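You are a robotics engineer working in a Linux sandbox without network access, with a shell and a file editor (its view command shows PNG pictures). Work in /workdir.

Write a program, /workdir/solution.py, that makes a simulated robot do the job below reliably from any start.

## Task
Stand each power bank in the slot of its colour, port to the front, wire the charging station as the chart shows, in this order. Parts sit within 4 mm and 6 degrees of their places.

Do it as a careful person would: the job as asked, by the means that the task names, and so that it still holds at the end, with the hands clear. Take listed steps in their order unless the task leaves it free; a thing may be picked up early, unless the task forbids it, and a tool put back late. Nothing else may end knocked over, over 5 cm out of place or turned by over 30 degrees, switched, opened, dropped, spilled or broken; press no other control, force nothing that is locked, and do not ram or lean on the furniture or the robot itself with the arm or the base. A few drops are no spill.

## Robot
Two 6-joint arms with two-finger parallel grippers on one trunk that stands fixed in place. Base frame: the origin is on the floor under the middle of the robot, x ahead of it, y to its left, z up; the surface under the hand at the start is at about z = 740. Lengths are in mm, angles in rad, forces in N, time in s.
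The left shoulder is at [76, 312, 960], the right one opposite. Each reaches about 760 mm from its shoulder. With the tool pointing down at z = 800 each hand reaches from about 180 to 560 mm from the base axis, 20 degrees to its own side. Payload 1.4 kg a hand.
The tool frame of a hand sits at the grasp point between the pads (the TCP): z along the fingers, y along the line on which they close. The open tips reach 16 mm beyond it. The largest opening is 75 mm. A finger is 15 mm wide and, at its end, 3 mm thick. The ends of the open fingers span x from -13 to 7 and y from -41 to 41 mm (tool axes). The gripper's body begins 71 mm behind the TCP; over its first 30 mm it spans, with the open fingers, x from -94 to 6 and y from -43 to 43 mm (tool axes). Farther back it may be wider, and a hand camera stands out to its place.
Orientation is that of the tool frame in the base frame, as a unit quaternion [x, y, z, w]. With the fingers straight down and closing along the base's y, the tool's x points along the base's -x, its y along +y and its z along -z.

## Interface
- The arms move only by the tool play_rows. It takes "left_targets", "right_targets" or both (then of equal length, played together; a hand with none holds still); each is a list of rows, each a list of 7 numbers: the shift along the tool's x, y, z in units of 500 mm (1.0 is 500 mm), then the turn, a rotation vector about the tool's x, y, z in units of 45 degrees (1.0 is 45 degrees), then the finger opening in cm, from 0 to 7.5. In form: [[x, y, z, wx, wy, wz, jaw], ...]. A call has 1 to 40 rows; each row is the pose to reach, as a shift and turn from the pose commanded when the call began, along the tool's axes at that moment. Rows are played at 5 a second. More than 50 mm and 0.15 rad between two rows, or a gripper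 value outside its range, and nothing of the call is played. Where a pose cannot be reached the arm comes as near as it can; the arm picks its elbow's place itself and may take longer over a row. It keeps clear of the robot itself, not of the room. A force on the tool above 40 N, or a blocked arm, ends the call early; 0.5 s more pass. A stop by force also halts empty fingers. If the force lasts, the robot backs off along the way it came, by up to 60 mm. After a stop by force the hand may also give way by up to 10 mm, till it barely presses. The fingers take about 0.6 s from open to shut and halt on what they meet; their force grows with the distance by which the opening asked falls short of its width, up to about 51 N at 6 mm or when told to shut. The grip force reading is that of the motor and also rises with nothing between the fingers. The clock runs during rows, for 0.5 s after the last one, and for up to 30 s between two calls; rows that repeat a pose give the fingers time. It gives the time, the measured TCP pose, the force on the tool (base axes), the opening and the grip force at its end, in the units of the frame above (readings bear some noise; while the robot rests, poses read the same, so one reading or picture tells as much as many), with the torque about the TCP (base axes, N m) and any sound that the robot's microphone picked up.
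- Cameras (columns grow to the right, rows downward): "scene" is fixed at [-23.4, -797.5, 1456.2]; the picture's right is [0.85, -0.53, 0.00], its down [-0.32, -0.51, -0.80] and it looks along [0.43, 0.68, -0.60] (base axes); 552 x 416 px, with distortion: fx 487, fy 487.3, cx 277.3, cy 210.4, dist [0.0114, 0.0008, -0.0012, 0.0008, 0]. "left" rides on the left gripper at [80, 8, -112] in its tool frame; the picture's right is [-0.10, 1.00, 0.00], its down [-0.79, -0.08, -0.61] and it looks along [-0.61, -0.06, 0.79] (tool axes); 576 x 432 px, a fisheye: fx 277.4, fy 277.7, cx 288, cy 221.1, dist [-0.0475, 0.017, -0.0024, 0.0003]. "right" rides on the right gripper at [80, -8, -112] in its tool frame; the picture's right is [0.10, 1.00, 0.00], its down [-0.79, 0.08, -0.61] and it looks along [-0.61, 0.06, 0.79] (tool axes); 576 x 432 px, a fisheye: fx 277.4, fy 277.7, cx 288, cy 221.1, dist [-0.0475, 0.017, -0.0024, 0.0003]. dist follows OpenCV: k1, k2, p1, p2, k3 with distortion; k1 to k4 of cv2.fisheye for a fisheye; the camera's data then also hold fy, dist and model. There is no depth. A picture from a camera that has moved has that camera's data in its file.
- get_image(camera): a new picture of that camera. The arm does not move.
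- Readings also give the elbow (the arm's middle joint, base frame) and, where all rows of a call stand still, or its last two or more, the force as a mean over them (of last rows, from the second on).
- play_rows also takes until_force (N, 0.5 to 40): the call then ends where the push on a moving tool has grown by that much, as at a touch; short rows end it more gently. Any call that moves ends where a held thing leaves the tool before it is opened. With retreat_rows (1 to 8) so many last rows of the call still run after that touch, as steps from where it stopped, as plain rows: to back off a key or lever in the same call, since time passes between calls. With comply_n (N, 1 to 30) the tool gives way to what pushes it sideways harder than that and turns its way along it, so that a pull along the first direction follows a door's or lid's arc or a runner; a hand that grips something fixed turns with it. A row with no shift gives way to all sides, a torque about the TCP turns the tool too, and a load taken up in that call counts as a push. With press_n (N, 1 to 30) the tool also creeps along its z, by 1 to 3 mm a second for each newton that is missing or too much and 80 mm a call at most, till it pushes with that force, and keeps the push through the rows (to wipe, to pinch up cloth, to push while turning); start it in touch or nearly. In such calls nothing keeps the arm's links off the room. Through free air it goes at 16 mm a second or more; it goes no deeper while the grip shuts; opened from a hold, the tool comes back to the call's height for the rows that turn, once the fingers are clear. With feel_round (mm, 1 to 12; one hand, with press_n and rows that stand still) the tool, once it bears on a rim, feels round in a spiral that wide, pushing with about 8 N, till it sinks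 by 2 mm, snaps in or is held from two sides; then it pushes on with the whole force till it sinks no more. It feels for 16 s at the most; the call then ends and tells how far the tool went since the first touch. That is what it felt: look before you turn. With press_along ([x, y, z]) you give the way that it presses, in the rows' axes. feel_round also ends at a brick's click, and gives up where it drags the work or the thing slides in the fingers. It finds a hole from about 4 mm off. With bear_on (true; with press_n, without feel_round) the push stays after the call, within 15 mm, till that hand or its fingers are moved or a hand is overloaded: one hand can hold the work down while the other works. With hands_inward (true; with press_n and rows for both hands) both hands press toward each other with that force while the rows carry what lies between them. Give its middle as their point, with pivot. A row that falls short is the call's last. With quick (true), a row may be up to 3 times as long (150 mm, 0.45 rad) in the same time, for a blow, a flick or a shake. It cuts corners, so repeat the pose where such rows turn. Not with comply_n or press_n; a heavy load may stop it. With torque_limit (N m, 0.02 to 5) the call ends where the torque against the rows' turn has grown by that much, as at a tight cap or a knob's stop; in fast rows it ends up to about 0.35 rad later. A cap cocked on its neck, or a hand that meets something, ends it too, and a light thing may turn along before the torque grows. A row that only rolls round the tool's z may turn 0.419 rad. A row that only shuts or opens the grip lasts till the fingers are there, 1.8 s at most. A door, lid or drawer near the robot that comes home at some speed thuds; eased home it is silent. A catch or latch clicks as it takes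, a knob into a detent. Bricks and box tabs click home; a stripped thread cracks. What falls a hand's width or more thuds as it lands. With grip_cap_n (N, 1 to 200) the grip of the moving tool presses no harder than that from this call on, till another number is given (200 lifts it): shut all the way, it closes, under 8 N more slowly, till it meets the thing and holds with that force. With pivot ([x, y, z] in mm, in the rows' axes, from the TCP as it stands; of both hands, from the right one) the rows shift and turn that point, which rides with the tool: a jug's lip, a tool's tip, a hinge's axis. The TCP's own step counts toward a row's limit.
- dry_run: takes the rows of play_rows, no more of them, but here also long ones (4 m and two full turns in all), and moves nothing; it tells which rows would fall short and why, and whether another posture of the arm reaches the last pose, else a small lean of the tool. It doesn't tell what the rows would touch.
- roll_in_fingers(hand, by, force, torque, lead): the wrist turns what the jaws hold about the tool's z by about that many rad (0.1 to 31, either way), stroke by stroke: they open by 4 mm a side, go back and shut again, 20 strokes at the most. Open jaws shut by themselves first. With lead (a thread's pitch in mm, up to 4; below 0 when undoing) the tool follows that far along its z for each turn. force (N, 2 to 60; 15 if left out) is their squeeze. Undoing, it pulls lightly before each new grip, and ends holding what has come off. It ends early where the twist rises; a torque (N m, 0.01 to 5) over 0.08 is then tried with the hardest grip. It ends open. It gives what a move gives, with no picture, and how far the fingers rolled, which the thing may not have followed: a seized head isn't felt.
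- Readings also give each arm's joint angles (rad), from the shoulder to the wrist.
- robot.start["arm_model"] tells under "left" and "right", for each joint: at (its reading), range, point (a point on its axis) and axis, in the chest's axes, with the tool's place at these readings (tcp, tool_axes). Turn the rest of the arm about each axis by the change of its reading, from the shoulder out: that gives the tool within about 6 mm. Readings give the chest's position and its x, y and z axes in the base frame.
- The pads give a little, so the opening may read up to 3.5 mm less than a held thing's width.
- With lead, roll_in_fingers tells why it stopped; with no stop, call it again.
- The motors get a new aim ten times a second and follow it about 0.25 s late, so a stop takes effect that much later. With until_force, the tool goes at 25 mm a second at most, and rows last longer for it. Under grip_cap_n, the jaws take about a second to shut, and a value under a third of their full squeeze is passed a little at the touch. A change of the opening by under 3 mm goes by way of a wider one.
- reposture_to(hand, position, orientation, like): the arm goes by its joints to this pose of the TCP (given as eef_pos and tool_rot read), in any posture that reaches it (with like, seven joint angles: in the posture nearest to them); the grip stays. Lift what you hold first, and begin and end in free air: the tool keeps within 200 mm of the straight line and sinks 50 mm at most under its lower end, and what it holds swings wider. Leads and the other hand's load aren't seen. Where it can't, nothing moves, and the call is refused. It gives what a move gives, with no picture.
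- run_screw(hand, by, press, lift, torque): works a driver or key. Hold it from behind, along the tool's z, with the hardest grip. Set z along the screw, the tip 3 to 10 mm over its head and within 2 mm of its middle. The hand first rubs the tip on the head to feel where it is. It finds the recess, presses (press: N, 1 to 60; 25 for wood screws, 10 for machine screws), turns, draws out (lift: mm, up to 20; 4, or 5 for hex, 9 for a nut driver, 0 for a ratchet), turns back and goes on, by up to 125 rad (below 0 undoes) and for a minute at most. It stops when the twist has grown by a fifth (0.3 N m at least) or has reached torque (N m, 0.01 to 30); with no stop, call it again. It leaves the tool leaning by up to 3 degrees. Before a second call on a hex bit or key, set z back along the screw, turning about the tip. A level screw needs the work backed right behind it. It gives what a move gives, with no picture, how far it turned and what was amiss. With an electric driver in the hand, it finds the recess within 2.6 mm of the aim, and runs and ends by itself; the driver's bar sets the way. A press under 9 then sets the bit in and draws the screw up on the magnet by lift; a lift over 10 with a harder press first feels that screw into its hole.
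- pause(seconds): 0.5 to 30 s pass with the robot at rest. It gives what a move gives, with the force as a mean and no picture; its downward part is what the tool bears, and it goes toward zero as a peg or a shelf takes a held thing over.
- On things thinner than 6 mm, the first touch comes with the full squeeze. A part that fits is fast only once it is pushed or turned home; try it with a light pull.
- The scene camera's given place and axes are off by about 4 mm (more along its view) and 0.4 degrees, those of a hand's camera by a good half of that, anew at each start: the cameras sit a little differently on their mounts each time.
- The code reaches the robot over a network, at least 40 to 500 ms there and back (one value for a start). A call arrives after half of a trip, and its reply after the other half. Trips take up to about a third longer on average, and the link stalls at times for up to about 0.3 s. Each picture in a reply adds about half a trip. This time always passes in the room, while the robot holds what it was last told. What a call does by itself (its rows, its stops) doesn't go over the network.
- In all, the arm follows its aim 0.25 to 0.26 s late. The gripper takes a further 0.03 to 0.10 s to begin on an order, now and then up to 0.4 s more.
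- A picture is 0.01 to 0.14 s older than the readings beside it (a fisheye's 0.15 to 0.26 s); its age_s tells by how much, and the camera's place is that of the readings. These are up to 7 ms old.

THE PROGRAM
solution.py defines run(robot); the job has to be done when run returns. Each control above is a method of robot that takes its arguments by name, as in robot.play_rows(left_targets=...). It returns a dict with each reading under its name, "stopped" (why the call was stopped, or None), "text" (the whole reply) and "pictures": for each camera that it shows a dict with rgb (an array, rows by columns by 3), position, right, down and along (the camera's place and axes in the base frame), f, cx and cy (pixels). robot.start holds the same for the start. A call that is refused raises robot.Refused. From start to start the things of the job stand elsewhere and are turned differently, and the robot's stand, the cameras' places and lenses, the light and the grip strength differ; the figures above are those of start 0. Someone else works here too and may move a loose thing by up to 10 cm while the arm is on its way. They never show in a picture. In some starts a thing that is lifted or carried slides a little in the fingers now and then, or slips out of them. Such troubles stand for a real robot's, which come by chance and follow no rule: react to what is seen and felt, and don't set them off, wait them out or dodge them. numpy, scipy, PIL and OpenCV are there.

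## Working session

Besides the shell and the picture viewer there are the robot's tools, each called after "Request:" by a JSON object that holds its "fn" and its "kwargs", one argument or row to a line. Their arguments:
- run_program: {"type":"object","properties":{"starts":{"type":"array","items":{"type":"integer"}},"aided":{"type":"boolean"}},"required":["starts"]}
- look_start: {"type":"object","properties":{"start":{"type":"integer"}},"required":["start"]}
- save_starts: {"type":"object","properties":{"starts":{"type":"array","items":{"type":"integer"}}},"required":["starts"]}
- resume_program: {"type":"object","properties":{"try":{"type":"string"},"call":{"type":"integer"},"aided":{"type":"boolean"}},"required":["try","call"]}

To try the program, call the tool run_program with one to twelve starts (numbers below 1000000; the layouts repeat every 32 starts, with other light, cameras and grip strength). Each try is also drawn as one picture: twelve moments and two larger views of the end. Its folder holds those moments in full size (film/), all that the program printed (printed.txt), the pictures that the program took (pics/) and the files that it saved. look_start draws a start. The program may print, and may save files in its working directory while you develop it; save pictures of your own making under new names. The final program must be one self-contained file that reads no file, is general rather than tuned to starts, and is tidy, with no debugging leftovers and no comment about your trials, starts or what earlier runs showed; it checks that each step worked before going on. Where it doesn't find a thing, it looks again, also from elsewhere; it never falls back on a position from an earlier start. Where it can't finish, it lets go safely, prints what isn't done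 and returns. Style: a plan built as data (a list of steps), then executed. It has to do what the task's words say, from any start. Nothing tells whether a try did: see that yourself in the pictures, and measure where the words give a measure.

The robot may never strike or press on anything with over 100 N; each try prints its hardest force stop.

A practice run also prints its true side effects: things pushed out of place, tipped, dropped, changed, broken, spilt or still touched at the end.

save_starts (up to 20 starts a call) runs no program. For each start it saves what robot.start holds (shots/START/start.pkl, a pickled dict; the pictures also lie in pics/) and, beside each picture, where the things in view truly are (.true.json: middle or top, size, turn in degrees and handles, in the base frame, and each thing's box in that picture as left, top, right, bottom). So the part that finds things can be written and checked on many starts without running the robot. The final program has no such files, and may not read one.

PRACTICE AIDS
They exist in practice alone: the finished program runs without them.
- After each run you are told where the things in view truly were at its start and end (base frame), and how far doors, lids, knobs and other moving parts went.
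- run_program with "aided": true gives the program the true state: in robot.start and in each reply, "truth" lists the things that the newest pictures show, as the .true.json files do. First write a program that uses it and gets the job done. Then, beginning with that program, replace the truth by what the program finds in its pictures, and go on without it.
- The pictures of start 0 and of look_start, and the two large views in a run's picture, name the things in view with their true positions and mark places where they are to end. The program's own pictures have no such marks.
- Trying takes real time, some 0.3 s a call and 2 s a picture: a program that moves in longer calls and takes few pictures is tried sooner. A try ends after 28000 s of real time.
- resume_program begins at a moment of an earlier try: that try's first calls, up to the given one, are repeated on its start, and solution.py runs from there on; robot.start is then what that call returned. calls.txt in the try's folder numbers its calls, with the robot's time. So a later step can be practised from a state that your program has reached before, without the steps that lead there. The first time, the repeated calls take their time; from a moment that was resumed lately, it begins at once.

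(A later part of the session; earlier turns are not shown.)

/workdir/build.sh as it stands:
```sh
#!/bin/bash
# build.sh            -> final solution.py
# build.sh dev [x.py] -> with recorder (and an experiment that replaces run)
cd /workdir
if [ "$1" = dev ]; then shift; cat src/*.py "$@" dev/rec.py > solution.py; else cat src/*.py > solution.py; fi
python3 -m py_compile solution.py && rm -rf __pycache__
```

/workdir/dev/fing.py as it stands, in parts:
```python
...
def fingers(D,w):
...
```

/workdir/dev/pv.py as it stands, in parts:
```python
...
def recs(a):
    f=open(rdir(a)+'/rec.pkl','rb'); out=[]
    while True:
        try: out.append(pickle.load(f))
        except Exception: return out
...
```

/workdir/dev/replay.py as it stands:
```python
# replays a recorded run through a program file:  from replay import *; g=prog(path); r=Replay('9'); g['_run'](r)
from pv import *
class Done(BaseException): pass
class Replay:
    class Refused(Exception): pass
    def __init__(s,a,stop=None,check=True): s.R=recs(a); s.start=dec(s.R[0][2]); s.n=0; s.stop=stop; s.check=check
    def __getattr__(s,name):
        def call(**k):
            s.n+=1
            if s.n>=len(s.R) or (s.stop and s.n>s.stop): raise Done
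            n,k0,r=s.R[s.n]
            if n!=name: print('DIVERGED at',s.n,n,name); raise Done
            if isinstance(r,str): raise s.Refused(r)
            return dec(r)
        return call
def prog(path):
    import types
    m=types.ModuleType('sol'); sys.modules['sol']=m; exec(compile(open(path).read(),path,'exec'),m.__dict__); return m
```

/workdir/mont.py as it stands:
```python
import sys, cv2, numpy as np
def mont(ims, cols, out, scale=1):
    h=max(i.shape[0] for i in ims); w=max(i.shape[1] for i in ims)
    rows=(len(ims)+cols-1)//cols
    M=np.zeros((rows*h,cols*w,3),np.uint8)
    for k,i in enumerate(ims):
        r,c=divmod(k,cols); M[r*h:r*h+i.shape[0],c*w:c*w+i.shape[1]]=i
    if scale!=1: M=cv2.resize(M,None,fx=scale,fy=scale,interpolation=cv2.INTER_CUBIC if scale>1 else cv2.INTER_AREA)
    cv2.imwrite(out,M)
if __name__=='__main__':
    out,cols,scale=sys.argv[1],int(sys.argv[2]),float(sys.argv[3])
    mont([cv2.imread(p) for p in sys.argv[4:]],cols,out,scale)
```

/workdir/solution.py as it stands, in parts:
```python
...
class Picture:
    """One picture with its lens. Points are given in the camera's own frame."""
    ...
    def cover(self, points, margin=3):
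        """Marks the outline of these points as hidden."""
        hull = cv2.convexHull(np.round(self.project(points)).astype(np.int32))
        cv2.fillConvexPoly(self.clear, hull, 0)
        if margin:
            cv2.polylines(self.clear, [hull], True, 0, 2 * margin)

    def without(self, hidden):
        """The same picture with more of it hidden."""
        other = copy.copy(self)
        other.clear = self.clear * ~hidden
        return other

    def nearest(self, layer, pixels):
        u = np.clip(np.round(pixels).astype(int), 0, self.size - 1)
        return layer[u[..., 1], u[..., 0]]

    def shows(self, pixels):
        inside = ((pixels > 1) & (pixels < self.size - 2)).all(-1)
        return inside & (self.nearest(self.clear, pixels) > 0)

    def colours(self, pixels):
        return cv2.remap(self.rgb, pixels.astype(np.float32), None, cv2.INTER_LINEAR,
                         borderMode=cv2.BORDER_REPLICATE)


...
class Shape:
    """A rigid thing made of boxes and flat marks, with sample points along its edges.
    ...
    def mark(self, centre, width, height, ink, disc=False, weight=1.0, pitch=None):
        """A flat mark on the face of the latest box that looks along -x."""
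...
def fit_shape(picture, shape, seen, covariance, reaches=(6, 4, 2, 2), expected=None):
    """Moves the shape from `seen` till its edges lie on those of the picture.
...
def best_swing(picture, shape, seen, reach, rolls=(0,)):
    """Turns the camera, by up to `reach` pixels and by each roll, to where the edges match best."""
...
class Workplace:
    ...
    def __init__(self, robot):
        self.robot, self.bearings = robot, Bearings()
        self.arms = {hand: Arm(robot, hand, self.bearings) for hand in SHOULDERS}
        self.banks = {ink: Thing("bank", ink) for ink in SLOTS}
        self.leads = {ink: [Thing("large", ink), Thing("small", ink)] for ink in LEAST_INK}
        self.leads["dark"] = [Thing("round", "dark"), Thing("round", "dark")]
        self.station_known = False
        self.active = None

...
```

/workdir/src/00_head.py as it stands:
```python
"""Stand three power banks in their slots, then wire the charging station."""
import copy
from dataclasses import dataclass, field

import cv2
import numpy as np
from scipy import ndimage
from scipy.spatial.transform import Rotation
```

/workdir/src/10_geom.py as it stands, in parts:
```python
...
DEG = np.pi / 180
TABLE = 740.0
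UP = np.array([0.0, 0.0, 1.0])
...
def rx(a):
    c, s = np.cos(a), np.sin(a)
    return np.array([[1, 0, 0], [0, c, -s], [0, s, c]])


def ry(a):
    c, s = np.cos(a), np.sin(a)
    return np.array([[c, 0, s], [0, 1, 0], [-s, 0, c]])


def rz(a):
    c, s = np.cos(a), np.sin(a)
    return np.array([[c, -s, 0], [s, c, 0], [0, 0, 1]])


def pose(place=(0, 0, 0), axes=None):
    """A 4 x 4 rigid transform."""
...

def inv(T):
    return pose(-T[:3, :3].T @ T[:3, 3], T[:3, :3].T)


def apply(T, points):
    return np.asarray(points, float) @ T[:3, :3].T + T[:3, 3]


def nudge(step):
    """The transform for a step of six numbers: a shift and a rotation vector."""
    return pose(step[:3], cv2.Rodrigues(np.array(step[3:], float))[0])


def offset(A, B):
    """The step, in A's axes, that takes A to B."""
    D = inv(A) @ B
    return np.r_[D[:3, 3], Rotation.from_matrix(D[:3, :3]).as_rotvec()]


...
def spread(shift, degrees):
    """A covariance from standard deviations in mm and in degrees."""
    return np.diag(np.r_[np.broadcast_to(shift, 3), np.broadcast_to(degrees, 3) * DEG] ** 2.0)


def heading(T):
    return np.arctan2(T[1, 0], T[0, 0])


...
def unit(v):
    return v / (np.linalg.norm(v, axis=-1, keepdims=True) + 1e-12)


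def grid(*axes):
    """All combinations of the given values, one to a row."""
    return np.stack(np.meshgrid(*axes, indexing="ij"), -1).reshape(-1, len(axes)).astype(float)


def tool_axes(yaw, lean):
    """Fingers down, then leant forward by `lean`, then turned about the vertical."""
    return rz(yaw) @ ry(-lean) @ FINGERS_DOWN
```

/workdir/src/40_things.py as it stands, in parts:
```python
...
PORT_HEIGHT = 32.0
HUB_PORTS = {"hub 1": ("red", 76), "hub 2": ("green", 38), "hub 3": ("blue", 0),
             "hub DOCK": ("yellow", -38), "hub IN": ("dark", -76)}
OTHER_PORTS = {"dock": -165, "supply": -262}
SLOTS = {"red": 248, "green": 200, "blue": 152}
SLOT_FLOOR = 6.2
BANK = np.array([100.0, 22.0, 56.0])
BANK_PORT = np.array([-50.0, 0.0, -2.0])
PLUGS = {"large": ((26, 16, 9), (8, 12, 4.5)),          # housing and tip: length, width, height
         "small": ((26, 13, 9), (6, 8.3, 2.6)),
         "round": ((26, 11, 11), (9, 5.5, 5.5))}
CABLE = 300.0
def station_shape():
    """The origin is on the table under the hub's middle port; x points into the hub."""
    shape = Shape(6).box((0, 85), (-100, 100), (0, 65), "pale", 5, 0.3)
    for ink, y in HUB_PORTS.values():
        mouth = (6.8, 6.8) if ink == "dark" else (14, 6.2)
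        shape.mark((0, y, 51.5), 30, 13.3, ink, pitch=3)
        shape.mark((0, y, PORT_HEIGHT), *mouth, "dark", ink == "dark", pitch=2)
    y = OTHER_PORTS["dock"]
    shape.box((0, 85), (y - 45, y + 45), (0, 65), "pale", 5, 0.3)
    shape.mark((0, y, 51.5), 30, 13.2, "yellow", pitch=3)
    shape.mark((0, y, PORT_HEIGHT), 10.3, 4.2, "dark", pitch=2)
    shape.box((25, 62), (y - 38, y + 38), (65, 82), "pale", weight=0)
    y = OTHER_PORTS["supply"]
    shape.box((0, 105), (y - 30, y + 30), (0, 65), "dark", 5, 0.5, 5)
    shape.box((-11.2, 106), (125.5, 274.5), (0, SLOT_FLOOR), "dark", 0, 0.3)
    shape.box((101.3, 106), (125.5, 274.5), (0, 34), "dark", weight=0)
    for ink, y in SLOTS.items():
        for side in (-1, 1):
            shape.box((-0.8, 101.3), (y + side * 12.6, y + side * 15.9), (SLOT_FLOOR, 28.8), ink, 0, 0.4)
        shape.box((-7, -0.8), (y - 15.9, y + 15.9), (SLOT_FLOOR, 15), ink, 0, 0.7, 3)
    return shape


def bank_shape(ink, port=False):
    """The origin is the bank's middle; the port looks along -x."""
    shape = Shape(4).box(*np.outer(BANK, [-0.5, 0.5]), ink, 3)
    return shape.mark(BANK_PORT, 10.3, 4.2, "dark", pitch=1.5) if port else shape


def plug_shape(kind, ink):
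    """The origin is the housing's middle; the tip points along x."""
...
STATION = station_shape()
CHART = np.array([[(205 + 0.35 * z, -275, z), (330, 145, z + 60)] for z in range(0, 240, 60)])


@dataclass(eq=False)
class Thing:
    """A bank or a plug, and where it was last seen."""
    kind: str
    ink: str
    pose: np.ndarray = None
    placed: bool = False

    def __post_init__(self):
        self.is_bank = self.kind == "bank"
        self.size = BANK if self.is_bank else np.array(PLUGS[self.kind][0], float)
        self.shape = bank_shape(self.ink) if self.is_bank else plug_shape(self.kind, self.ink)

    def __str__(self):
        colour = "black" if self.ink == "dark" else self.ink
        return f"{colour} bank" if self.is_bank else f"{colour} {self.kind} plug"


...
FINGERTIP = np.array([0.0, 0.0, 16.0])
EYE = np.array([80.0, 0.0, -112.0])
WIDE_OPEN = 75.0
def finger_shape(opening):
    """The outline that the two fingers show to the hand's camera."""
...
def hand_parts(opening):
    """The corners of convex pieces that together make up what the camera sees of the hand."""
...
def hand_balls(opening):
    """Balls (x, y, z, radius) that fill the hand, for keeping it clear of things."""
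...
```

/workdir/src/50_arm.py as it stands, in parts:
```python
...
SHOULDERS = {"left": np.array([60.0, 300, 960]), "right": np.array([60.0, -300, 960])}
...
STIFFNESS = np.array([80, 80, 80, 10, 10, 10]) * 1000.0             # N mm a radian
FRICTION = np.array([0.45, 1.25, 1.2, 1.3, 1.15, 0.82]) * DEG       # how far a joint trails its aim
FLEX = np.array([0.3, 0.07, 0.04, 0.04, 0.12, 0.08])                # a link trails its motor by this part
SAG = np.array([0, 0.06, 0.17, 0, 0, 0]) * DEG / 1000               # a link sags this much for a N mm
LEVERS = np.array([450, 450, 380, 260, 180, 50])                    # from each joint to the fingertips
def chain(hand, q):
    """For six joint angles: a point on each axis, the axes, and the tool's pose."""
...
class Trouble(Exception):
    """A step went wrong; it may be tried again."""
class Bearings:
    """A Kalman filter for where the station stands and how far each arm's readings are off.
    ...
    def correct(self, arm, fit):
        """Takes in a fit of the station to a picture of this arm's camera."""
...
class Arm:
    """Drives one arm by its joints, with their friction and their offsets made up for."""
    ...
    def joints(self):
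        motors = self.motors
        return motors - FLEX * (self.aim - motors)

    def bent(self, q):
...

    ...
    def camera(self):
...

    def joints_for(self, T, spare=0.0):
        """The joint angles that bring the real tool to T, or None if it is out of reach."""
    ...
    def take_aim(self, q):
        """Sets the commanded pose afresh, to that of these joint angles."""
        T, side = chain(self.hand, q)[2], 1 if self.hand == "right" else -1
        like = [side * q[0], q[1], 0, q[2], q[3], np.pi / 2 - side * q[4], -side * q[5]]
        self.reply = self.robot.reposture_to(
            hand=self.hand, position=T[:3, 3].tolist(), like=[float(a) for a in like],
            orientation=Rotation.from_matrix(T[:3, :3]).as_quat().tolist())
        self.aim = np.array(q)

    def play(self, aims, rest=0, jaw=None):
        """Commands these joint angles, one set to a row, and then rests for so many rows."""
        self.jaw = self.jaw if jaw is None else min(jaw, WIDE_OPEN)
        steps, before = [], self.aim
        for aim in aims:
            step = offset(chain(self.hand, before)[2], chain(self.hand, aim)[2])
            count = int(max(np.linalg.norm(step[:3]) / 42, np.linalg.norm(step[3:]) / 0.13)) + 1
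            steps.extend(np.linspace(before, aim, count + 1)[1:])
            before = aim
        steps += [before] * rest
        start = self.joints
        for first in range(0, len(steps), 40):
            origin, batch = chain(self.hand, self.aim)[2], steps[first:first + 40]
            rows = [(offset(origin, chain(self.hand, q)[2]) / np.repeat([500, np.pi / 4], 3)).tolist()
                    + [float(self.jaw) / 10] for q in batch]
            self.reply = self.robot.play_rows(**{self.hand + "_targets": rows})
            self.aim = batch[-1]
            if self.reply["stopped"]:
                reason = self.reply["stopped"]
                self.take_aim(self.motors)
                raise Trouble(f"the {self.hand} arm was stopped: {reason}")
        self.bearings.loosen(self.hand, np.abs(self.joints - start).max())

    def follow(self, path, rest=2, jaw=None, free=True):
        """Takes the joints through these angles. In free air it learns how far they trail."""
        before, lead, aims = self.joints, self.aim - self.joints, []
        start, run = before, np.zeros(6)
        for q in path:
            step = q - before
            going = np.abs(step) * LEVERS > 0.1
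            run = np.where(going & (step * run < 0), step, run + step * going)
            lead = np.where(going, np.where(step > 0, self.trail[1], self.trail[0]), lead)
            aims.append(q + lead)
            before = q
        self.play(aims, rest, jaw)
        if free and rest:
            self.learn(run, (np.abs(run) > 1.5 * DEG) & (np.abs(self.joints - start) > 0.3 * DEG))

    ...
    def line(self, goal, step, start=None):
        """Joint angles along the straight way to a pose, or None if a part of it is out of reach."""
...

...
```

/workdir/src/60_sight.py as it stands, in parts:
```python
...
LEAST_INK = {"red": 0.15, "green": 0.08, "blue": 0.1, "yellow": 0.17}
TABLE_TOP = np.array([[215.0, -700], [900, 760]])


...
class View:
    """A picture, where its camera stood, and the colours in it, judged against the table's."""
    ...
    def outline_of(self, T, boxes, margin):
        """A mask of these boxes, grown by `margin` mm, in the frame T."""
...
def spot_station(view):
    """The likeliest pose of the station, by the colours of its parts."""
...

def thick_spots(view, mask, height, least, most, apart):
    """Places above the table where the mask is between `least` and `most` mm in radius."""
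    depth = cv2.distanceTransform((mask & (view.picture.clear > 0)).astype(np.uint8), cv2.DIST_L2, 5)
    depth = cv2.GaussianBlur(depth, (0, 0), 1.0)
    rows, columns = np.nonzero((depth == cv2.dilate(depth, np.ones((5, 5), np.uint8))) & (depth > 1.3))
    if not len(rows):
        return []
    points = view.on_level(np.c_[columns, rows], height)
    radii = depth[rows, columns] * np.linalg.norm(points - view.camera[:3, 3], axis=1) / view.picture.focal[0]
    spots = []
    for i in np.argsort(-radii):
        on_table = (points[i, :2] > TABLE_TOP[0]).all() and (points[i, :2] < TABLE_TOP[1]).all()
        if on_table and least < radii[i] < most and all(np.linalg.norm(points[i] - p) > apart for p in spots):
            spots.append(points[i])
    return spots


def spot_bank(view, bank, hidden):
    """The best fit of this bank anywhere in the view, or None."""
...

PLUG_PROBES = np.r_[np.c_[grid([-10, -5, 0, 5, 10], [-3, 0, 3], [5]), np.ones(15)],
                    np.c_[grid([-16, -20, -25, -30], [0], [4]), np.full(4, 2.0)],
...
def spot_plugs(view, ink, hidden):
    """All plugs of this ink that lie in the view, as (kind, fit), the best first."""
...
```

Request:
{"fn": "resume_program", "kwargs": {
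  "try": "009_start0",
  "call": 29
}}

```text
start 0: the program ran to its end; ended at 152 s after 54 calls; force stops 0; side effects: station red lead a is still touched; picture: runs/014_start0/film.png
truly, at the start (base frame, mm): power bank middle [499.0, 347.0, 768.0], turned -74.0 degrees; power bank middle [460.0, 429.0, 768.0], turned 89.0 degrees; power bank middle [503.0, 289.0, 768.0], turned -94.0 degrees; red lead middle [358.0, 272.0, 742.0]; large plug middle [298.0, 192.0, 744.0], turned 155.0 degrees; small plug middle [334.0, 176.0, 744.0], turned 155.0 degrees; green lead middle [248.0, -351.0, 742.0]; large plug middle [303.0, -268.0, 744.0], turned -22.0 degrees; small plug middle [266.0, -254.0, 744.0], turned -22.0 degrees; blue lead middle [591.0, 350.0, 742.0]; large plug middle [610.0, 252.0, 744.0], turned -157.0 degrees; yellow lead middle [488.0, -461.0, 742.0]; large plug middle [516.0, -366.0, 744.0], turned -5.0 degrees; small plug middle [476.0, -364.0, 744.0], turned -5.0 degrees; black lead middle [606.0, -523.0, 742.0]; round plug middle [586.0, -426.0, 745.0], turned 23.0 degrees
truly, at the end (base frame, mm): power bank middle [499.0, 347.0, 768.0], turned -74.0 degrees; power bank middle [460.0, 429.0, 768.0], turned 89.0 degrees; power bank middle [503.0, 289.0, 768.0], turned -94.0 degrees; red lead middle [299.0, -52.0, 829.0]; large plug middle [363.0, -93.0, 931.0], turned -90.0 degrees; small plug middle [348.0, 65.0, 750.0], turned 60.0 degrees; green lead middle [248.0, -351.0, 742.0]; large plug middle [303.0, -268.0, 744.0], turned -22.0 degrees; small plug middle [266.0, -254.0, 744.0], turned -22.0 degrees; blue lead middle [591.0, 350.0, 742.0]; large plug middle [610.0, 252.0, 744.0], turned -157.0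 degrees; small plug middle [647.0, 269.0, 744.0], turned -157.0 degrees; yellow lead middle [488.0, -461.0, 742.0]; large plug middle [516.0, -366.0, 744.0], turned -5.0 degrees; small plug middle [476.0, -364.0, 744.0], turned -5.0 degrees; black lead middle [606.0, -523.0, 742.0]
  0.13] joint [-0.11  0.38 -0.78  0.77  0.13  0.22] trail [ 0.57  1.28 -0.81  0.93 -1.23 -0.91] 
   [-0.43  0.71 -1.01  0.11  0.09  0.06] joint [ 0.02  0.1   0.06 -0.02  0.04  0.03] trail [ 0.5   1.38 -1.27  1.33 -1.2  -0.83] 
   [-0.94 -0.97  0.07 -0.02 -0.21 -0.14] joint [-0.24 -0.11  0.24 -0.31  0.16  0.04] trail [ 0.75  1.53 -1.48  1.63 -1.34 -0.85] 
y 200 rows 5 length 20
   [-2.41  1.21 -1.71  0.02  0.14  0.02] joint [ 0.03 -0.06  0.6  -0.4  -0.04  0.02] trail [ 0.39  1.44 -1.61  1.62 -1.14 -0.68] [ 1.65  2.81 -4.4   1.18 -0.82 -1.48]
   [-0.15 -2.49 -0.48  0.07 -0.17 -0.5 ] joint [-0.4   0.17 -0.02 -0.33  0.07 -0.16] trail [ 0.46  1.27 -1.59  1.95 -1.1  -0.6 ] 
   [-1.02 -2.32  0.91  0.1   0.24 -0.02] joint [-0.45 -0.05 -0.42  0.8   0.2   0.39] trail [ 0.71  1.41 -1.18  0.98 -1.27 -1.07] 
   [-0.24 -0.74  0.19  0.06  0.2  -0.09] joint [-0.1   0.04 -0.28  0.43 -0.02  0.03] trail [ 0.59  1.34 -1.11  0.96 -1.15 -0.9 ] 
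y 200 rows 3 length 25
   [-2.13 -1.1  -2.54  0.28  0.   -0.27] joint [-0.44  0.3   0.38 -0.56  0.3   0.02] trail [ 0.53  1.09 -1.4   1.78 -1.38 -0.76] [ 2.1   3.51 -5.47  1.44 -1.04 -1.88]
   [-0.57 -0.76  0.04 -0.15  0.08 -0.18] joint [-0.04 -0.06  0.04  0.01 -0.22 -0.04] trail [ 0.57  1.15 -1.43  1.77 -1.16 -0.72] 
   [-0.07  1.01  1.53 -0.19  0.28 -0.03] joint [ 0.33 -0.33 -0.16  0.6  -0.44 -0.17] trail [ 0.22  1.45 -1.25  1.17 -0.83 -0.57] 
   [0.03 0.05 0.81 0.06 0.03 0.03] joint [-0.02 -0.12 -0.13  0.3   0.06  0.02] trail [ 0.4   1.41 -1.2   1.17 -1.11 -0.67] 
y 200 rows 9 length 20
   [-2.27 -1.25 -1.96  0.08  0.33 -0.48] joint [-0.26  0.21  0.15 -0.08 -0.18 -0.17] trail [ 0.34  1.18 -1.17  1.3  -0.9  -0.57] [ 1.65  2.81 -4.4   1.18 -0.82 -1.48]
   [-0.18  0.12  0.62  0.28 -0.03  0.37] joint [-0.21 -0.06 -0.17  0.39  0.52  0.38] trail [ 0.55  1.24 -1.    0.9  -1.42 -0.95] 
   [ 0.23 -0.04  0.06 -0.1  -0.16 -0.02] joint [ 0.03 -0.05  0.14 -0.31 -0.04 -0.04] trail [ 0.42  1.26 -1.23  1.4  -1.12 -0.73] 
   [-0.35 -0.64 -0.3   0.06 -0.08  0.14] joint [-0.2   0.05  0.03 -0.09  0.24  0.26] trail [ 0.64  1.18 -1.19  1.34 -1.38 -1.  ] 
Traceback (most recent call last):
  File "solution.py", line 1233, in run
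    try: _run(_Rec(robot))
         ~~~~^^^^^^^^^^^^^
  File "solution.py", line 1201, in run
    arm.slide(at(70,h),25); robot.get_image(camera='scene')
    ~~~~~~~~~^^^^^^^^^^^^^
  File "solution.py", line 733, in slide
    raise Trouble(f"out of the {self.hand} arm's reach")
<run_path>.Trouble: out of the left arm's reach

cpu 0
```

```bash
cd /workdir; head -22 runs/014_start0/printed.txt | cut -c1-170; python3 dev/pv.py 14 3 1 - 1-60
```

```text
y 76 rows 5 length 20
   [-1.05 -0.44  0.03 -0.07 -0.01 -0.  ] joint [-0.13 -0.11  0.18 -0.08  0.02  0.14] trail [ 0.55  1.49 -1.19  1.3  -1.2  -0.81] [ 2.06  2.28 -3.93  0.85 -0.86 -2.02]
   [-1.02  0.72 -0.37  0.2   0.2   0.01] joint [-0.03 -0.   -0.02  0.3   0.03  0.03] trail [ 0.58  1.5  -1.17  1.   -1.24 -0.84] 
   [-0.51  0.78 -0.14  0.05 -0.3   0.07] joint [-0.08 -0.19  0.49 -0.49  0.28  0.04] trail [ 0.65  1.69 -1.67  1.64 -1.5  -0.87] 
   [-0.26 -0.83 -0.2  -0.12  0.18  0.1 ] joint [-0.03  0.11 -0.24  0.24 -0.13  0.22] trail [ 0.64  1.48 -1.19  1.16 -1.23 -1.07] 
y 76 rows 3 length 25
   [ 0.2   0.66 -0.3  -0.12  0.17  0.22] joint [ 0.16  0.03 -0.05  0.1  -0.16  0.15] trail [ 0.26  1.36 -0.97  1.12 -1.02 -0.81] [ 2.61  2.84 -4.86  1.02 -1.09 -2.55]
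   [-1.88  0.29 -0.73  0.01 -0.35 -0.21] joint [-0.24 -0.28  0.87 -0.87  0.24 -0.08] trail [ 0.5   1.64 -1.84  1.99 -1.26 -0.74] 
   [-0.59  0.69  1.29 -0.13 -0.14 -0.18] joint [ 0.04 -0.46  0.5  -0.32 -0.09 -0.22] trail [ 0.34  1.96 -1.9   1.87 -1.05 -0.56] 
   [ 0.71 -0.64  0.34 -0.17  0.1   0.13] joint [ 0.07  0.09 -0.31  0.22 -0.15  0.15] trail [ 0.28  1.64 -1.34  1.5  -0.94 -0.81] 
y 76 rows 9 length 20
   [-1.33  0.32 -0.17 -0.18 -0.06 -0.07] joint [-0.05 -0.28  0.58 -0.48 -0.09  0.02] trail [ 0.46  1.66 -1.59  1.69 -1.09 -0.69] [ 2.06  2.28 -3.93  0.85 -0.86 -2.02]
   [ 0.4  -1.11 -0.14  0.23  0.2   0.13] joint [-0.11  0.38 -0.78  0.77  0.13  0.22] trail [ 0.57  1.28 -0.81  0.93 -1.23 -0.91] 
   [-0.43  0.71 -1.01  0.11  0.09  0.06] joint [ 0.02  0.1   0.06 -0.02  0.04  0.03] trail [ 0.5   1.38 -1.27  1.33 -1.2  -0.83] 
   [-0.94 -0.97  0.07 -0.02 -0.21 -0.14] joint [-0.24 -0.11  0.24 -0.31  0.16  0.04] trail [ 0.75  1.53 -1.48  1.63 -1.34 -0.85] 
y 200 rows 5 length 20
   [-2.41  1.21 -1.71  0.02  0.14  0.02] joint [ 0.03 -0.06  0.6  -0.4  -0.04  0.02] trail [ 0.39  1.44 -1.61  1.62 -1.14 -0.68] [ 1.65  2.81 -4.4   1.18 -0.82 -1.48]
   [-0.15 -2.49 -0.48  0.07 -0.17 -0.5 ] joint [-0.4   0.17 -0.02 -0.33  0.07 -0.16] trail [ 0.46  1.27 -1.59  1.95 -1.1  -0.6 ] 
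   [-1.02 -2.32  0.91  0.1   0.24 -0.02] joint [-0.45 -0.05 -0.42  0.8   0.2   0.39] trail [ 0.71  1.41 -1.18  0.98 -1.27 -1.07] 
   [-0.24 -0.74  0.19  0.06  0.2  -0.09] joint [-0.1   0.04 -0.28  0.43 -0.02  0.03] trail [ 0.59  1.34 -1.11  0.96 -1.15 -0.9 ] 
y 200 rows 3 length 25
   [-2.13 -1.1  -2.54  0.28  0.   -0.27] joint [-0.44  0.3   0.38 -0.56  0.3   0.02] trail [ 0.53  1.09 -1.4   1.78 -1.38 -0.76] [ 2.1   3.51 -5.47  1.44 -1.04 -1.88]
```

View /workdir/v/a.png

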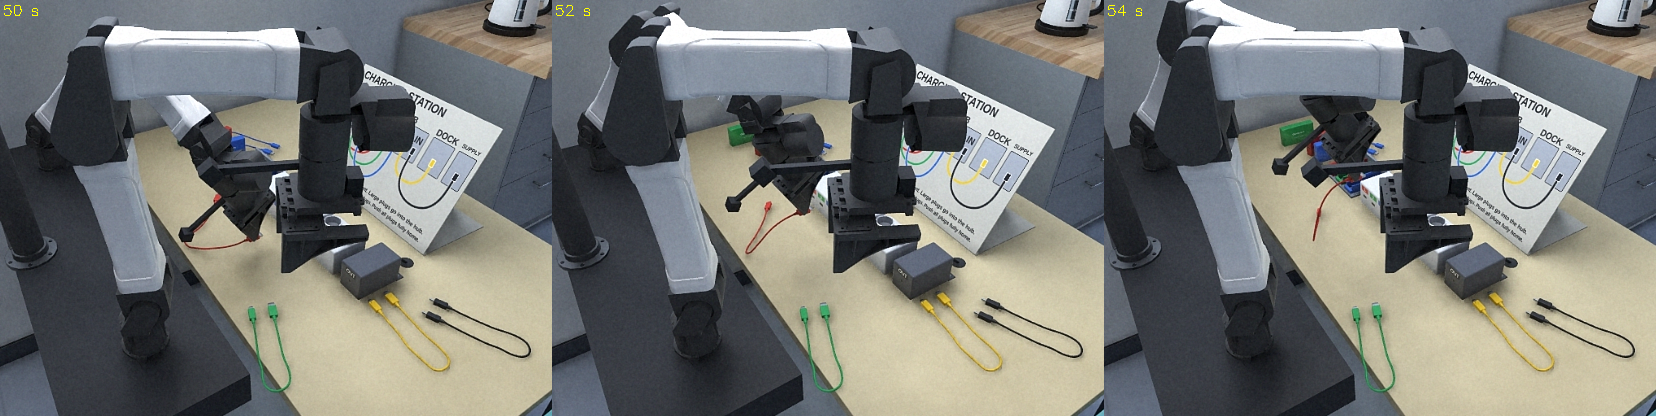

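```bash
cd /workdir
cd dev; python3 - <<'EOF'
from pv import *
R=recs('9'); print(R[9][2]['text'][-400:]); print(R[9][2].keys())
for a in ('10','11','12','13'):
    for i,(n,k,r) in enumerate(recs(a)):
        if isinstance(r,dict) and (r.get('stopped') or r.get('heard')): print(a,i,n,r.get('stopped'),r.get('heard'))
        if isinstance(r,dict) and r.get('truth') and a=='13' and i==21: print(r['truth'])
EOF
python3 pv.py 6_10 4 .8 - 1-60
```

```text
: [-0.475, -0.068, 0.0, 1.665, 1.515, 1.571, 0.019]
right_elbow: [62.0, -300.9, 1223.0]
right hand out of reach, approached as far as the arm can: row 11 (row 11: joint 4 at its end (1 is at the shoulder); short by 12.0 mm and 0.017 rad)
right joints allow a turn about the tool's z of: [1.047, -1.047]
chest position: [0.1, 0.0, 959.9]
chest axes: [[1.0, 0.0, 0.0], [0.0, 1.0, 0.0], [0.0, 0.0, 1.0]]
dict_keys(['stopped', 'text', 'time', 'left_eef_pos', 'left_tool_rot', 'left_contact_force', 'left_wrist_torque', 'left_opening', 'left_grip_force', 'left_joint angles', 'left_elbow', 'right_eef_pos', 'right_tool_rot', 'right_contact_force', 'right_wrist_torque', 'right_opening', 'right_grip_force', 'right_joint angles', 'right_elbow', 'right hand out of reach, approached as far as the arm can', "right joints allow a turn about the tool's z of", 'chest position', 'chest axes', 'pictures'])
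10 4 play_rows stopped in row 5 (left hand): the arm was blocked; the commanded pose is now the measured one None
12 8 play_rows stopped in row 4 (left hand): the arm was blocked; the commanded pose is now the measured one None
13 7 play_rows None snap
[{'name': 'power bank', 'centre': [499.0, 347.0, 768.0], 'size': [22.0, 100.0, 56.0], 'yaw': -74.0, 'tilt': 0, 'foot_top_z': [740.0, 796.0]}, {'name': 'power bank', 'centre': [460.0, 429.0, 768.0], 'size': [22.0, 100.0, 56.0], 'yaw': 89.0, 'tilt': 0, 'foot_top_z': [740.0, 796.0]}, {'name': 'power bank', 'centre': [503.0, 289.0, 768.0], 'size': [22.0, 100.0, 56.0], 'yaw': -94.0, 'tilt': 0, 'foot_top_z': [740.0, 796.0]}, {'name': 'red lead', 'centre': [330.0, 42.0, 750.0], 'corners': [[296.0, -6.0, 745.0], [427.0, 36.0, 773.0], [350.0, 131.0, 744.0], [272.0, 15.0, 742.0]], 'top_z': 773.0}, {'name': 'large plug', 'centre': [447.0, 36.0, 772.0], 'size': [16.0, 9.0, 44.0], 'yaw': -90.0, 'tilt': 89, 'foot_top_z': [767.0, 777.0]}, {'name': 'small plug', 'centre': [362.0, 145.0, 744.0], 'size': [13.0, 9.0, 42.0], 'yaw': -40.0, 'tilt': 90, 'foot_top_z': [740.0, 749.0]}, {'name': 'green lead', 'centre': [248.0, -351.0, 742.0], 'corners': [[241.0, -414.0, 742.0], [296.0, -286.0, 744.0], [259.0, -271.0, 744.0], [212.0, -404.0, 741.0]], 'top_z': 744.0}, {'name': 'large plug', 'centre': [303.0, -268.0, 744.0], 'size': [16.0, 9.0, 44.0], 'yaw': -22.0, 'tilt': 90, 'foot_top_z': [740.0, 749.0]}, {'name': 'small plug', 'centre': [266.0, -254.0, 744.0], 'size': [13.0, 9.0, 42.0], 'yaw': -22.0, 'tilt': 90, 'foot_top_z': [740.0, 749.0]}, {'name': 'blue lead', 'centre': [591.0, 350.0, 742.0], 'corners': [[603.0, 270.0, 744.0], [640.0, 286.0, 744.0], [581.0, 416.0, 742.0], [553.0, 403.0, 742.0]], 'top_z': 744.0}, {'name': 'large plug', 'centre':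 [610.0, 252.0, 744.0], 'size': [16.0, 9.0, 44.0], 'yaw': -157.0, 'tilt': 90, 'foot_top_z': [740.0, 749.0]}, {'name': 'small plug', 'centre': [647.0, 269.0, 744.0], 'size': [13.0, 9.0, 42.0], 'yaw': -157.0, 'tilt': 90, 'foot_top_z': [740.0, 749.0]}, {'name': 'yellow lead', 'centre': [488.0, -461.0, 742.0], 'corners': [[501.0, -524.0, 742.0], [514.0, -386.0, 744.0], [475.0, -382.0, 744.0], [469.0, -524.0, 742.0]], 'top_z': 744.0}, {'name': 'large plug', 'centre': [516.0, -366.0, 744.0], 'size': [16.0, 9.0, 44.0], 'yaw': -5.0, 'tilt': 90, 'foot_top_z': [740.0, 749.0]}, {'name': 'small plug', 'centre': [476.0, -364.0, 744.0], 'size': [13.0, 9.0, 42.0], 'yaw': -5.0, 'tilt': 90, 'foot_top_z': [740.0, 749.0]}, {'name': 'black lead', 'centre': [606.0, -523.0, 742.0], 'corners': [[619.0, -586.0, 742.0], [647.0, -573.0, 742.0], [594.0, -444.0, 745.0], [557.0, -460.0, 745.0]], 'top_z': 745.0}]Traceback (most recent call last):
  File "/workdir/dev/pv.py", line 17, in <module>
    R=recs(sys.argv[1]); cols=int(sys.argv[2]); k=float(sys.argv[3]); x0,y0,x1,y1=map(int,sys.argv[4].split(',')) if ',' in sys.argv[4] else (0,0,576,432); ims=[]
  File "/workdir/dev/pv.py", line 8, in recs
    f=open(rdir(a)+'/rec.pkl','rb'); out=[]
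FileNotFoundError: [Errno 2] No such file or directory: '/workdir/runs/006_start10/rec.pkl'
```

View /workdir/v/a.png

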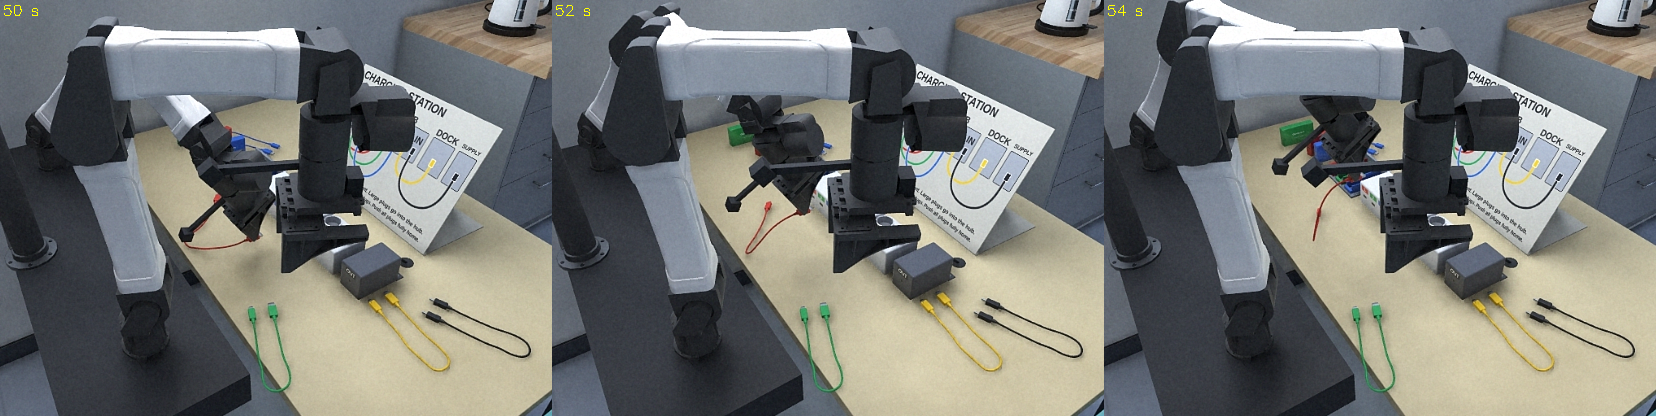

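```bash
cd /workdir; mkdir -p old; cp -r src old/src_014; python3 - <<'EOF'
import re
def sub(f,a,b):
    s=open(f).read(); assert s.count(a)==1,(f,a,s.count(a)); open(f,'w').write(s.replace(a,b))
# ---- geometry
sub('src/10_geom.py','''def inv(T):''','''def shifted(T, step):
    return pose(step) @ T


def lifted(T, height):
    return shifted(T, height * UP)


def inv(T):''')
sub('src/10_geom.py','''def heading(T):''','''def apart(A, B):
    return np.linalg.norm(A[:3, 3] - B[:3, 3])


def heading(T):''')
# ---- things
sub('src/40_things.py','''    shape.box((0, 105), (y - 30, y + 30), (0, 65), "dark", 5, 0.5, 5)
''','''    shape.box((0, 105), (y - 30, y + 30), (0, 65), "dark", 5, 0.5, 5)
    shape.box((105, 168), (y - 16, y + 18), (0, 12), "dark", weight=0)
''')
sub('src/40_things.py','''CHART = np.array([[(205 + 0.35 * z, -275, z), (330, 145, z + 60)] for z in range(0, 240, 60)])
''','''CHART = np.array([[(205 + 0.35 * z, -275, z), (330, 145, z + 60)] for z in range(0, 240, 60)])
WALL = np.array([[(-600, 630, -100), (900, 900, 900)]], float)
TABLE_TOP = np.array([[-225.0, -610], [470, 610]])
''')
# ---- arm
sub('src/50_arm.py','''FRICTION = np.array([0.45, 1.25, 1.2, 1.3, 1.15, 0.82]) * DEG       # how far a joint trails its aim
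''','''FRICTION = np.array([0.5, 1.45, 1.3, 1.35, 1.2, 0.8]) * DEG         # how far a joint trails its aim
WIND_UP = np.array([1.0, 1.5, 1.5, 2.0, 2.0, 2.0]) * DEG            # travel that surely breaks it loose
''')
sub('src/50_arm.py','''        self.reply = self.robot.reposture_to(
            hand=self.hand, position=T[:3, 3].tolist(), like=[float(a) for a in like],
            orientation=Rotation.from_matrix(T[:3, :3]).as_quat().tolist())
        self.aim = np.array(q)
''','''        try:
            self.reply = self.robot.reposture_to(
                hand=self.hand, position=T[:3, 3].tolist(), like=[float(a) for a in like],
                orientation=Rotation.from_matrix(T[:3, :3]).as_quat().tolist())
            self.aim = np.array(q)
        except self.robot.Refused:
            self.aim = self.motors
''')
sub('src/50_arm.py','''            if self.reply["stopped"]:
                reason = self.reply["stopped"]
                self.take_aim(self.motors)
                raise Trouble(f"the {self.hand} arm was stopped: {reason}")
''','''            if self.reply["stopped"] or "short by" in self.reply["text"]:
                reason = self.reply["stopped"] or "a pose was out of reach"
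                self.take_aim(self.motors)
                raise Trouble(f"the {self.hand} arm was stopped: {reason}")
''')
s=open('src/50_arm.py').read()
a=s.index('    def follow('); s=s[:a]+'''    def aims_along(self, path, before=None):
        """Aims that take the joints through these angles: each joint is led by as much as it trails."""
        before = self.joints if before is None else before
        lead, aims = self.aim - self.joints, []
        for q in path:
            step = q - before
            lead = np.where(np.abs(step) * LEVERS > 0.1, np.where(step > 0, self.trail[1], self.trail[0]), lead)
            aims.append(q + lead)
            before = q
        return aims

    def follow(self, path, rest=2, jaw=None, free=True):
        """Takes the joints through these angles. In free air it learns how far they trail."""
        steps = np.diff([self.joints, *path], axis=0)
        self.play(self.aims_along(path), rest, jaw)
        for j, moves in enumerate(steps[-5:].T if free and rest else ()):
            row, trail = int(moves[-1] > 0), self.aim[j] - self.joints[j]
            steady = (moves * moves[-1] > 0).all() and abs(moves.sum()) > WIND_UP[j]
            if steady and abs(trail - self.trail[row, j]) < 0.8 * DEG:
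                self.trail[row, j] += 0.25 * (trail - self.trail[row, j])

    def reach(self, T):
        q = self.joints_for(T)
        if q is None:
            raise Trouble(f"out of the {self.hand} arm's reach")
        return q

    def slide(self, goal, step=10.0, **options):
        """Takes the tool to a pose along a straight line."""
        start = self.tool
        whole = offset(start, goal)
        count = int(max(np.linalg.norm(whole[:3]), 250 * np.linalg.norm(whole[3:])) / step) + 1
        self.follow([self.reach(start @ nudge(whole * (i + 1) / count)) for i in range(count)], **options)

    def stroke(self, goal, way, run_up, beyond):
        """Backs off, then passes through `goal` along `way` in one stroke, with all joints sliding."""
        there = self.reach(goal)
        travel = there - self.reach(shifted(goal, -run_up * way))
        extra = np.sign(travel) * np.maximum(WIND_UP - np.abs(travel), 0)
        start, back = there - travel - extra, []
        left = run_up - (goal[:3, 3] - self.tool[:3, 3]) @ way
        if left > 8:
            back = [self.reach(shifted(self.tool, -part * left * way)) for part in (0.3, 0.6)]
        lead = np.where(travel > 0, self.trail[1], self.trail[0])
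        parts = np.linspace(0, 1 + beyond / run_up, int((run_up + beyond) / 4) + 2)[1:]
        self.play(self.aims_along(back + [start, start]) +
                  [there + lead - (1 - part) * travel - max(0, 1 - part / 0.6) * extra for part in parts], 2)

    def pressing(self, force, point):
        """The aim that makes a blocked point of the hand press with this force."""
        points, axes, _ = chain(self.hand, self.bent(self.joints))
        return self.joints + np.cross(axes, point - points) @ force / STIFFNESS

    def shove(self, force, point):
        """A short push with this force, after which the arm goes slack. Tells if something snapped."""
        push = self.pressing(force, point)
        self.play([push, push, self.joints], 2)
        return "snap" in str(self.reply.get("heard"))

    def grip(self, jaw, rest=0):
        self.play([self.aim], rest, jaw)


'''
open('src/50_arm.py','w').write(s)
# ---- sight
sub('src/60_sight.py','TABLE_TOP = np.array([[215.0, -700], [900, 760]])\n','')
sub('src/60_sight.py','''        on_table = (points[i, :2] > TABLE_TOP[0]).all() and (points[i, :2] < TABLE_TOP[1]).all()
        if on_table and least < radii[i] < most and all(np.linalg.norm(points[i] - p) > apart for p in spots):
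            spots.append(points[i])
''','''        if least < radii[i] < most and all(np.linalg.norm(points[i] - p) > spacing for p in spots):
            spots.append(points[i])
''')
sub('src/60_sight.py','least, most, apart):','least, most, spacing):')
sub('src/60_sight.py','''PLUG_PROBES = ''','''def port_shows(view, T):
    """Whether the end of a bank that looks along the -x of T has the port; None if it isn't well seen."""
    eye = apply(inv(T), view.camera[:3, 3]) - BANK_PORT
    if -eye[0] < 0.35 * np.linalg.norm(eye) or np.linalg.norm(eye) > 330:
        return None
    heights = np.arange(-14, 14.1, 1.0)
    pixels = view.pixels(apply(T, BANK_PORT + grid([0], [-3, 0, 3], heights))).reshape(3, -1, 2)
    if not view.picture.shows(pixels).all():
        return None
    light = view.picture.colours(pixels).max(2).mean(0)
    sides = np.minimum(light[:-12], light[12:])
    return bool((light[6:-6] / (sides + 1)).min() < 0.75)


PLUG_PROBES = ''')
EOF
cat > src/70_ways.py <<'EOF'
# ---------------------------------------------------------------- keeping clear, and ways to grip

ROBOT_BODY = np.array([[(-200, -430, 500), (163, 430, 915)], [(-60, 230, 900), (125, 370, 1080)],
                       [(-60, -370, 900), (125, -230, 1080)]], float)
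HALF_TURN = pose(axes=rz(np.pi))


class Room:
    """Boxes that the hand keeps clear of: a list of (pose, boxes in that frame)."""

    def __init__(self, groups):
        self.groups = [(inv(T), boxes.mean(1), (boxes[:, 1] - boxes[:, 0]) / 2) for T, boxes in groups]

    def clearance(self, T, balls):
        points, least = apply(T, balls[:, :3]), np.inf
        for into, middles, halves in self.groups:
            beyond = np.abs(apply(into, points)[:, None] - middles) - halves
            distance = np.linalg.norm(np.maximum(beyond, 0), axis=2) + np.minimum(beyond.max(2), 0)
            least = min(least, (distance.min(1) - balls[:, 3]).min())
        return least


def over_table(T, balls):
    return (apply(T, balls[:, :3])[:, 2] - balls[:, 3]).min() - TABLE


def thing_balls(thing, T=np.eye(4)):
    """Points on a thing, in the frame that its pose T is given in."""
    points = np.concatenate([grid(*[np.linspace(a, b, 2 + int((b - a) / 15)) for a, b in box.T])
                             for box in thing.shape.boxes[:2]])
    return np.c_[apply(T, points), np.zeros(len(points))]


def raised(arm, q, height):
    """A posture with the fingers so much higher, leant outward and drawn in as far as that needs."""
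    T, out = lifted(arm.tool_at(q), height), rz(q[0])
    for lean, inward in sorted(grid(np.arange(0, 61, 10), np.arange(-40, 201, 20)),
                               key=lambda pair: pair[0] + abs(pair[1])):
        found = arm.joints_for(pose(T[:3, 3] - inward * out[:, 0], out @ ry(-lean * DEG) @ out.T @ T[:3, :3]))
        if found is not None:
            return found
    return q


def swing(postures):
    """Joint angles from one posture to the next, gentle at the end."""
    path = []
    for a, b in zip(postures, postures[1:]):
        count = int(max(np.linalg.norm((b - a) * LEVERS) / 40, np.abs(b - a).max() / 0.12)) + 1
        path.extend(np.linspace(a, b, count + 1)[1:])
    before = path[-2] if len(path) > 1 else postures[0]
    return path[:-1] + [before + (path[-1] - before) * part for part in (0.6, 0.9, 1.0)]


def viewpoint(target, yaw, lean, distance):
    """A pose of the tool from which its camera has a free view of the target."""
    axes = tool_axes(yaw, lean)
    return pose(target - axes @ (EYE + distance * np.array([-0.3, 0, 0.954])), axes)


def upright(thing):
    """A frame on the thing with x along it and z as near to up as may be, and its size in that frame."""
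    turns = [thing.pose @ pose(axes=rx(k * np.pi / 2)) for k in range(4)]
    k = int(np.argmax([T[2, 2] for T in turns]))
    T, size = turns[k], thing.size[[0, 2, 1]] if k % 2 else thing.size
    if T[2, 2] > np.cos(9 * DEG) and T[2, 3] - TABLE - size[2] / 2 < 4 and not thing.placed:
        T = pose((*T[:2, 3], TABLE + size[2] / 2), rz(heading(T)))
    return T, size


def squared(hold):
    """How a thing lies in the hand once the pads have shut on it, if it lay at `hold` before."""
    k = 1 + np.abs(hold[1, 1:3]).argmax()
    turn = Rotation.align_vectors([[0, np.sign(hold[1, k]), 0]], [hold[:3, k]])[0].as_matrix()
    return pose(hold[:3, 3] * [1, 0, 1], turn @ hold[:3, :3])


@dataclass
class Grip:
    """A way to take a thing: the tool's pose in the thing's upright frame, and the opening beforehand."""
    tool: np.ndarray
    opening: float
    cost: float


def plug_grips(size):
    grips = []
    for back, skew, lean, roll, gap in grid([0, 1], [0, -15, 15, -30, 30], [33, 28, 40, 20, 0, -20, -35, 46],
                                            [0, -8, 8, -15, 15, -22, 22], [14, 8]):
        axes = rx(roll * DEG) @ tool_axes((180 * back + skew) * DEG, lean * DEG)
        opening = gap + size[1] + size[0] * abs(np.sin(skew * DEG)) * 0.7
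        low = 6 * abs(np.sin(lean * DEG)) + (size[1] / 2 + 3) * abs(np.sin(roll * DEG))
        tip = np.array([0.0, 0.0, low - size[2] / 2])
        cost = abs(skew) / 8 + (roll / 10) ** 2 + abs(lean - 33) / 20 + (14 - gap) / 4
        grips.append(Grip(pose(tip - axes @ FINGERTIP, axes), opening, cost))
    return sorted(grips, key=lambda grip: grip.cost)


def bank_grips(size):
    grips = []
    for back, lean, along, gap in grid([0, 1], [15, 0, 30, -15, 42], [0, -15, 15, -30, 30], [24, 16, 10]):
        axes = tool_axes(back * np.pi, lean * DEG)
        tip = np.array([along, 0.0, size[2] / 2 - 20])
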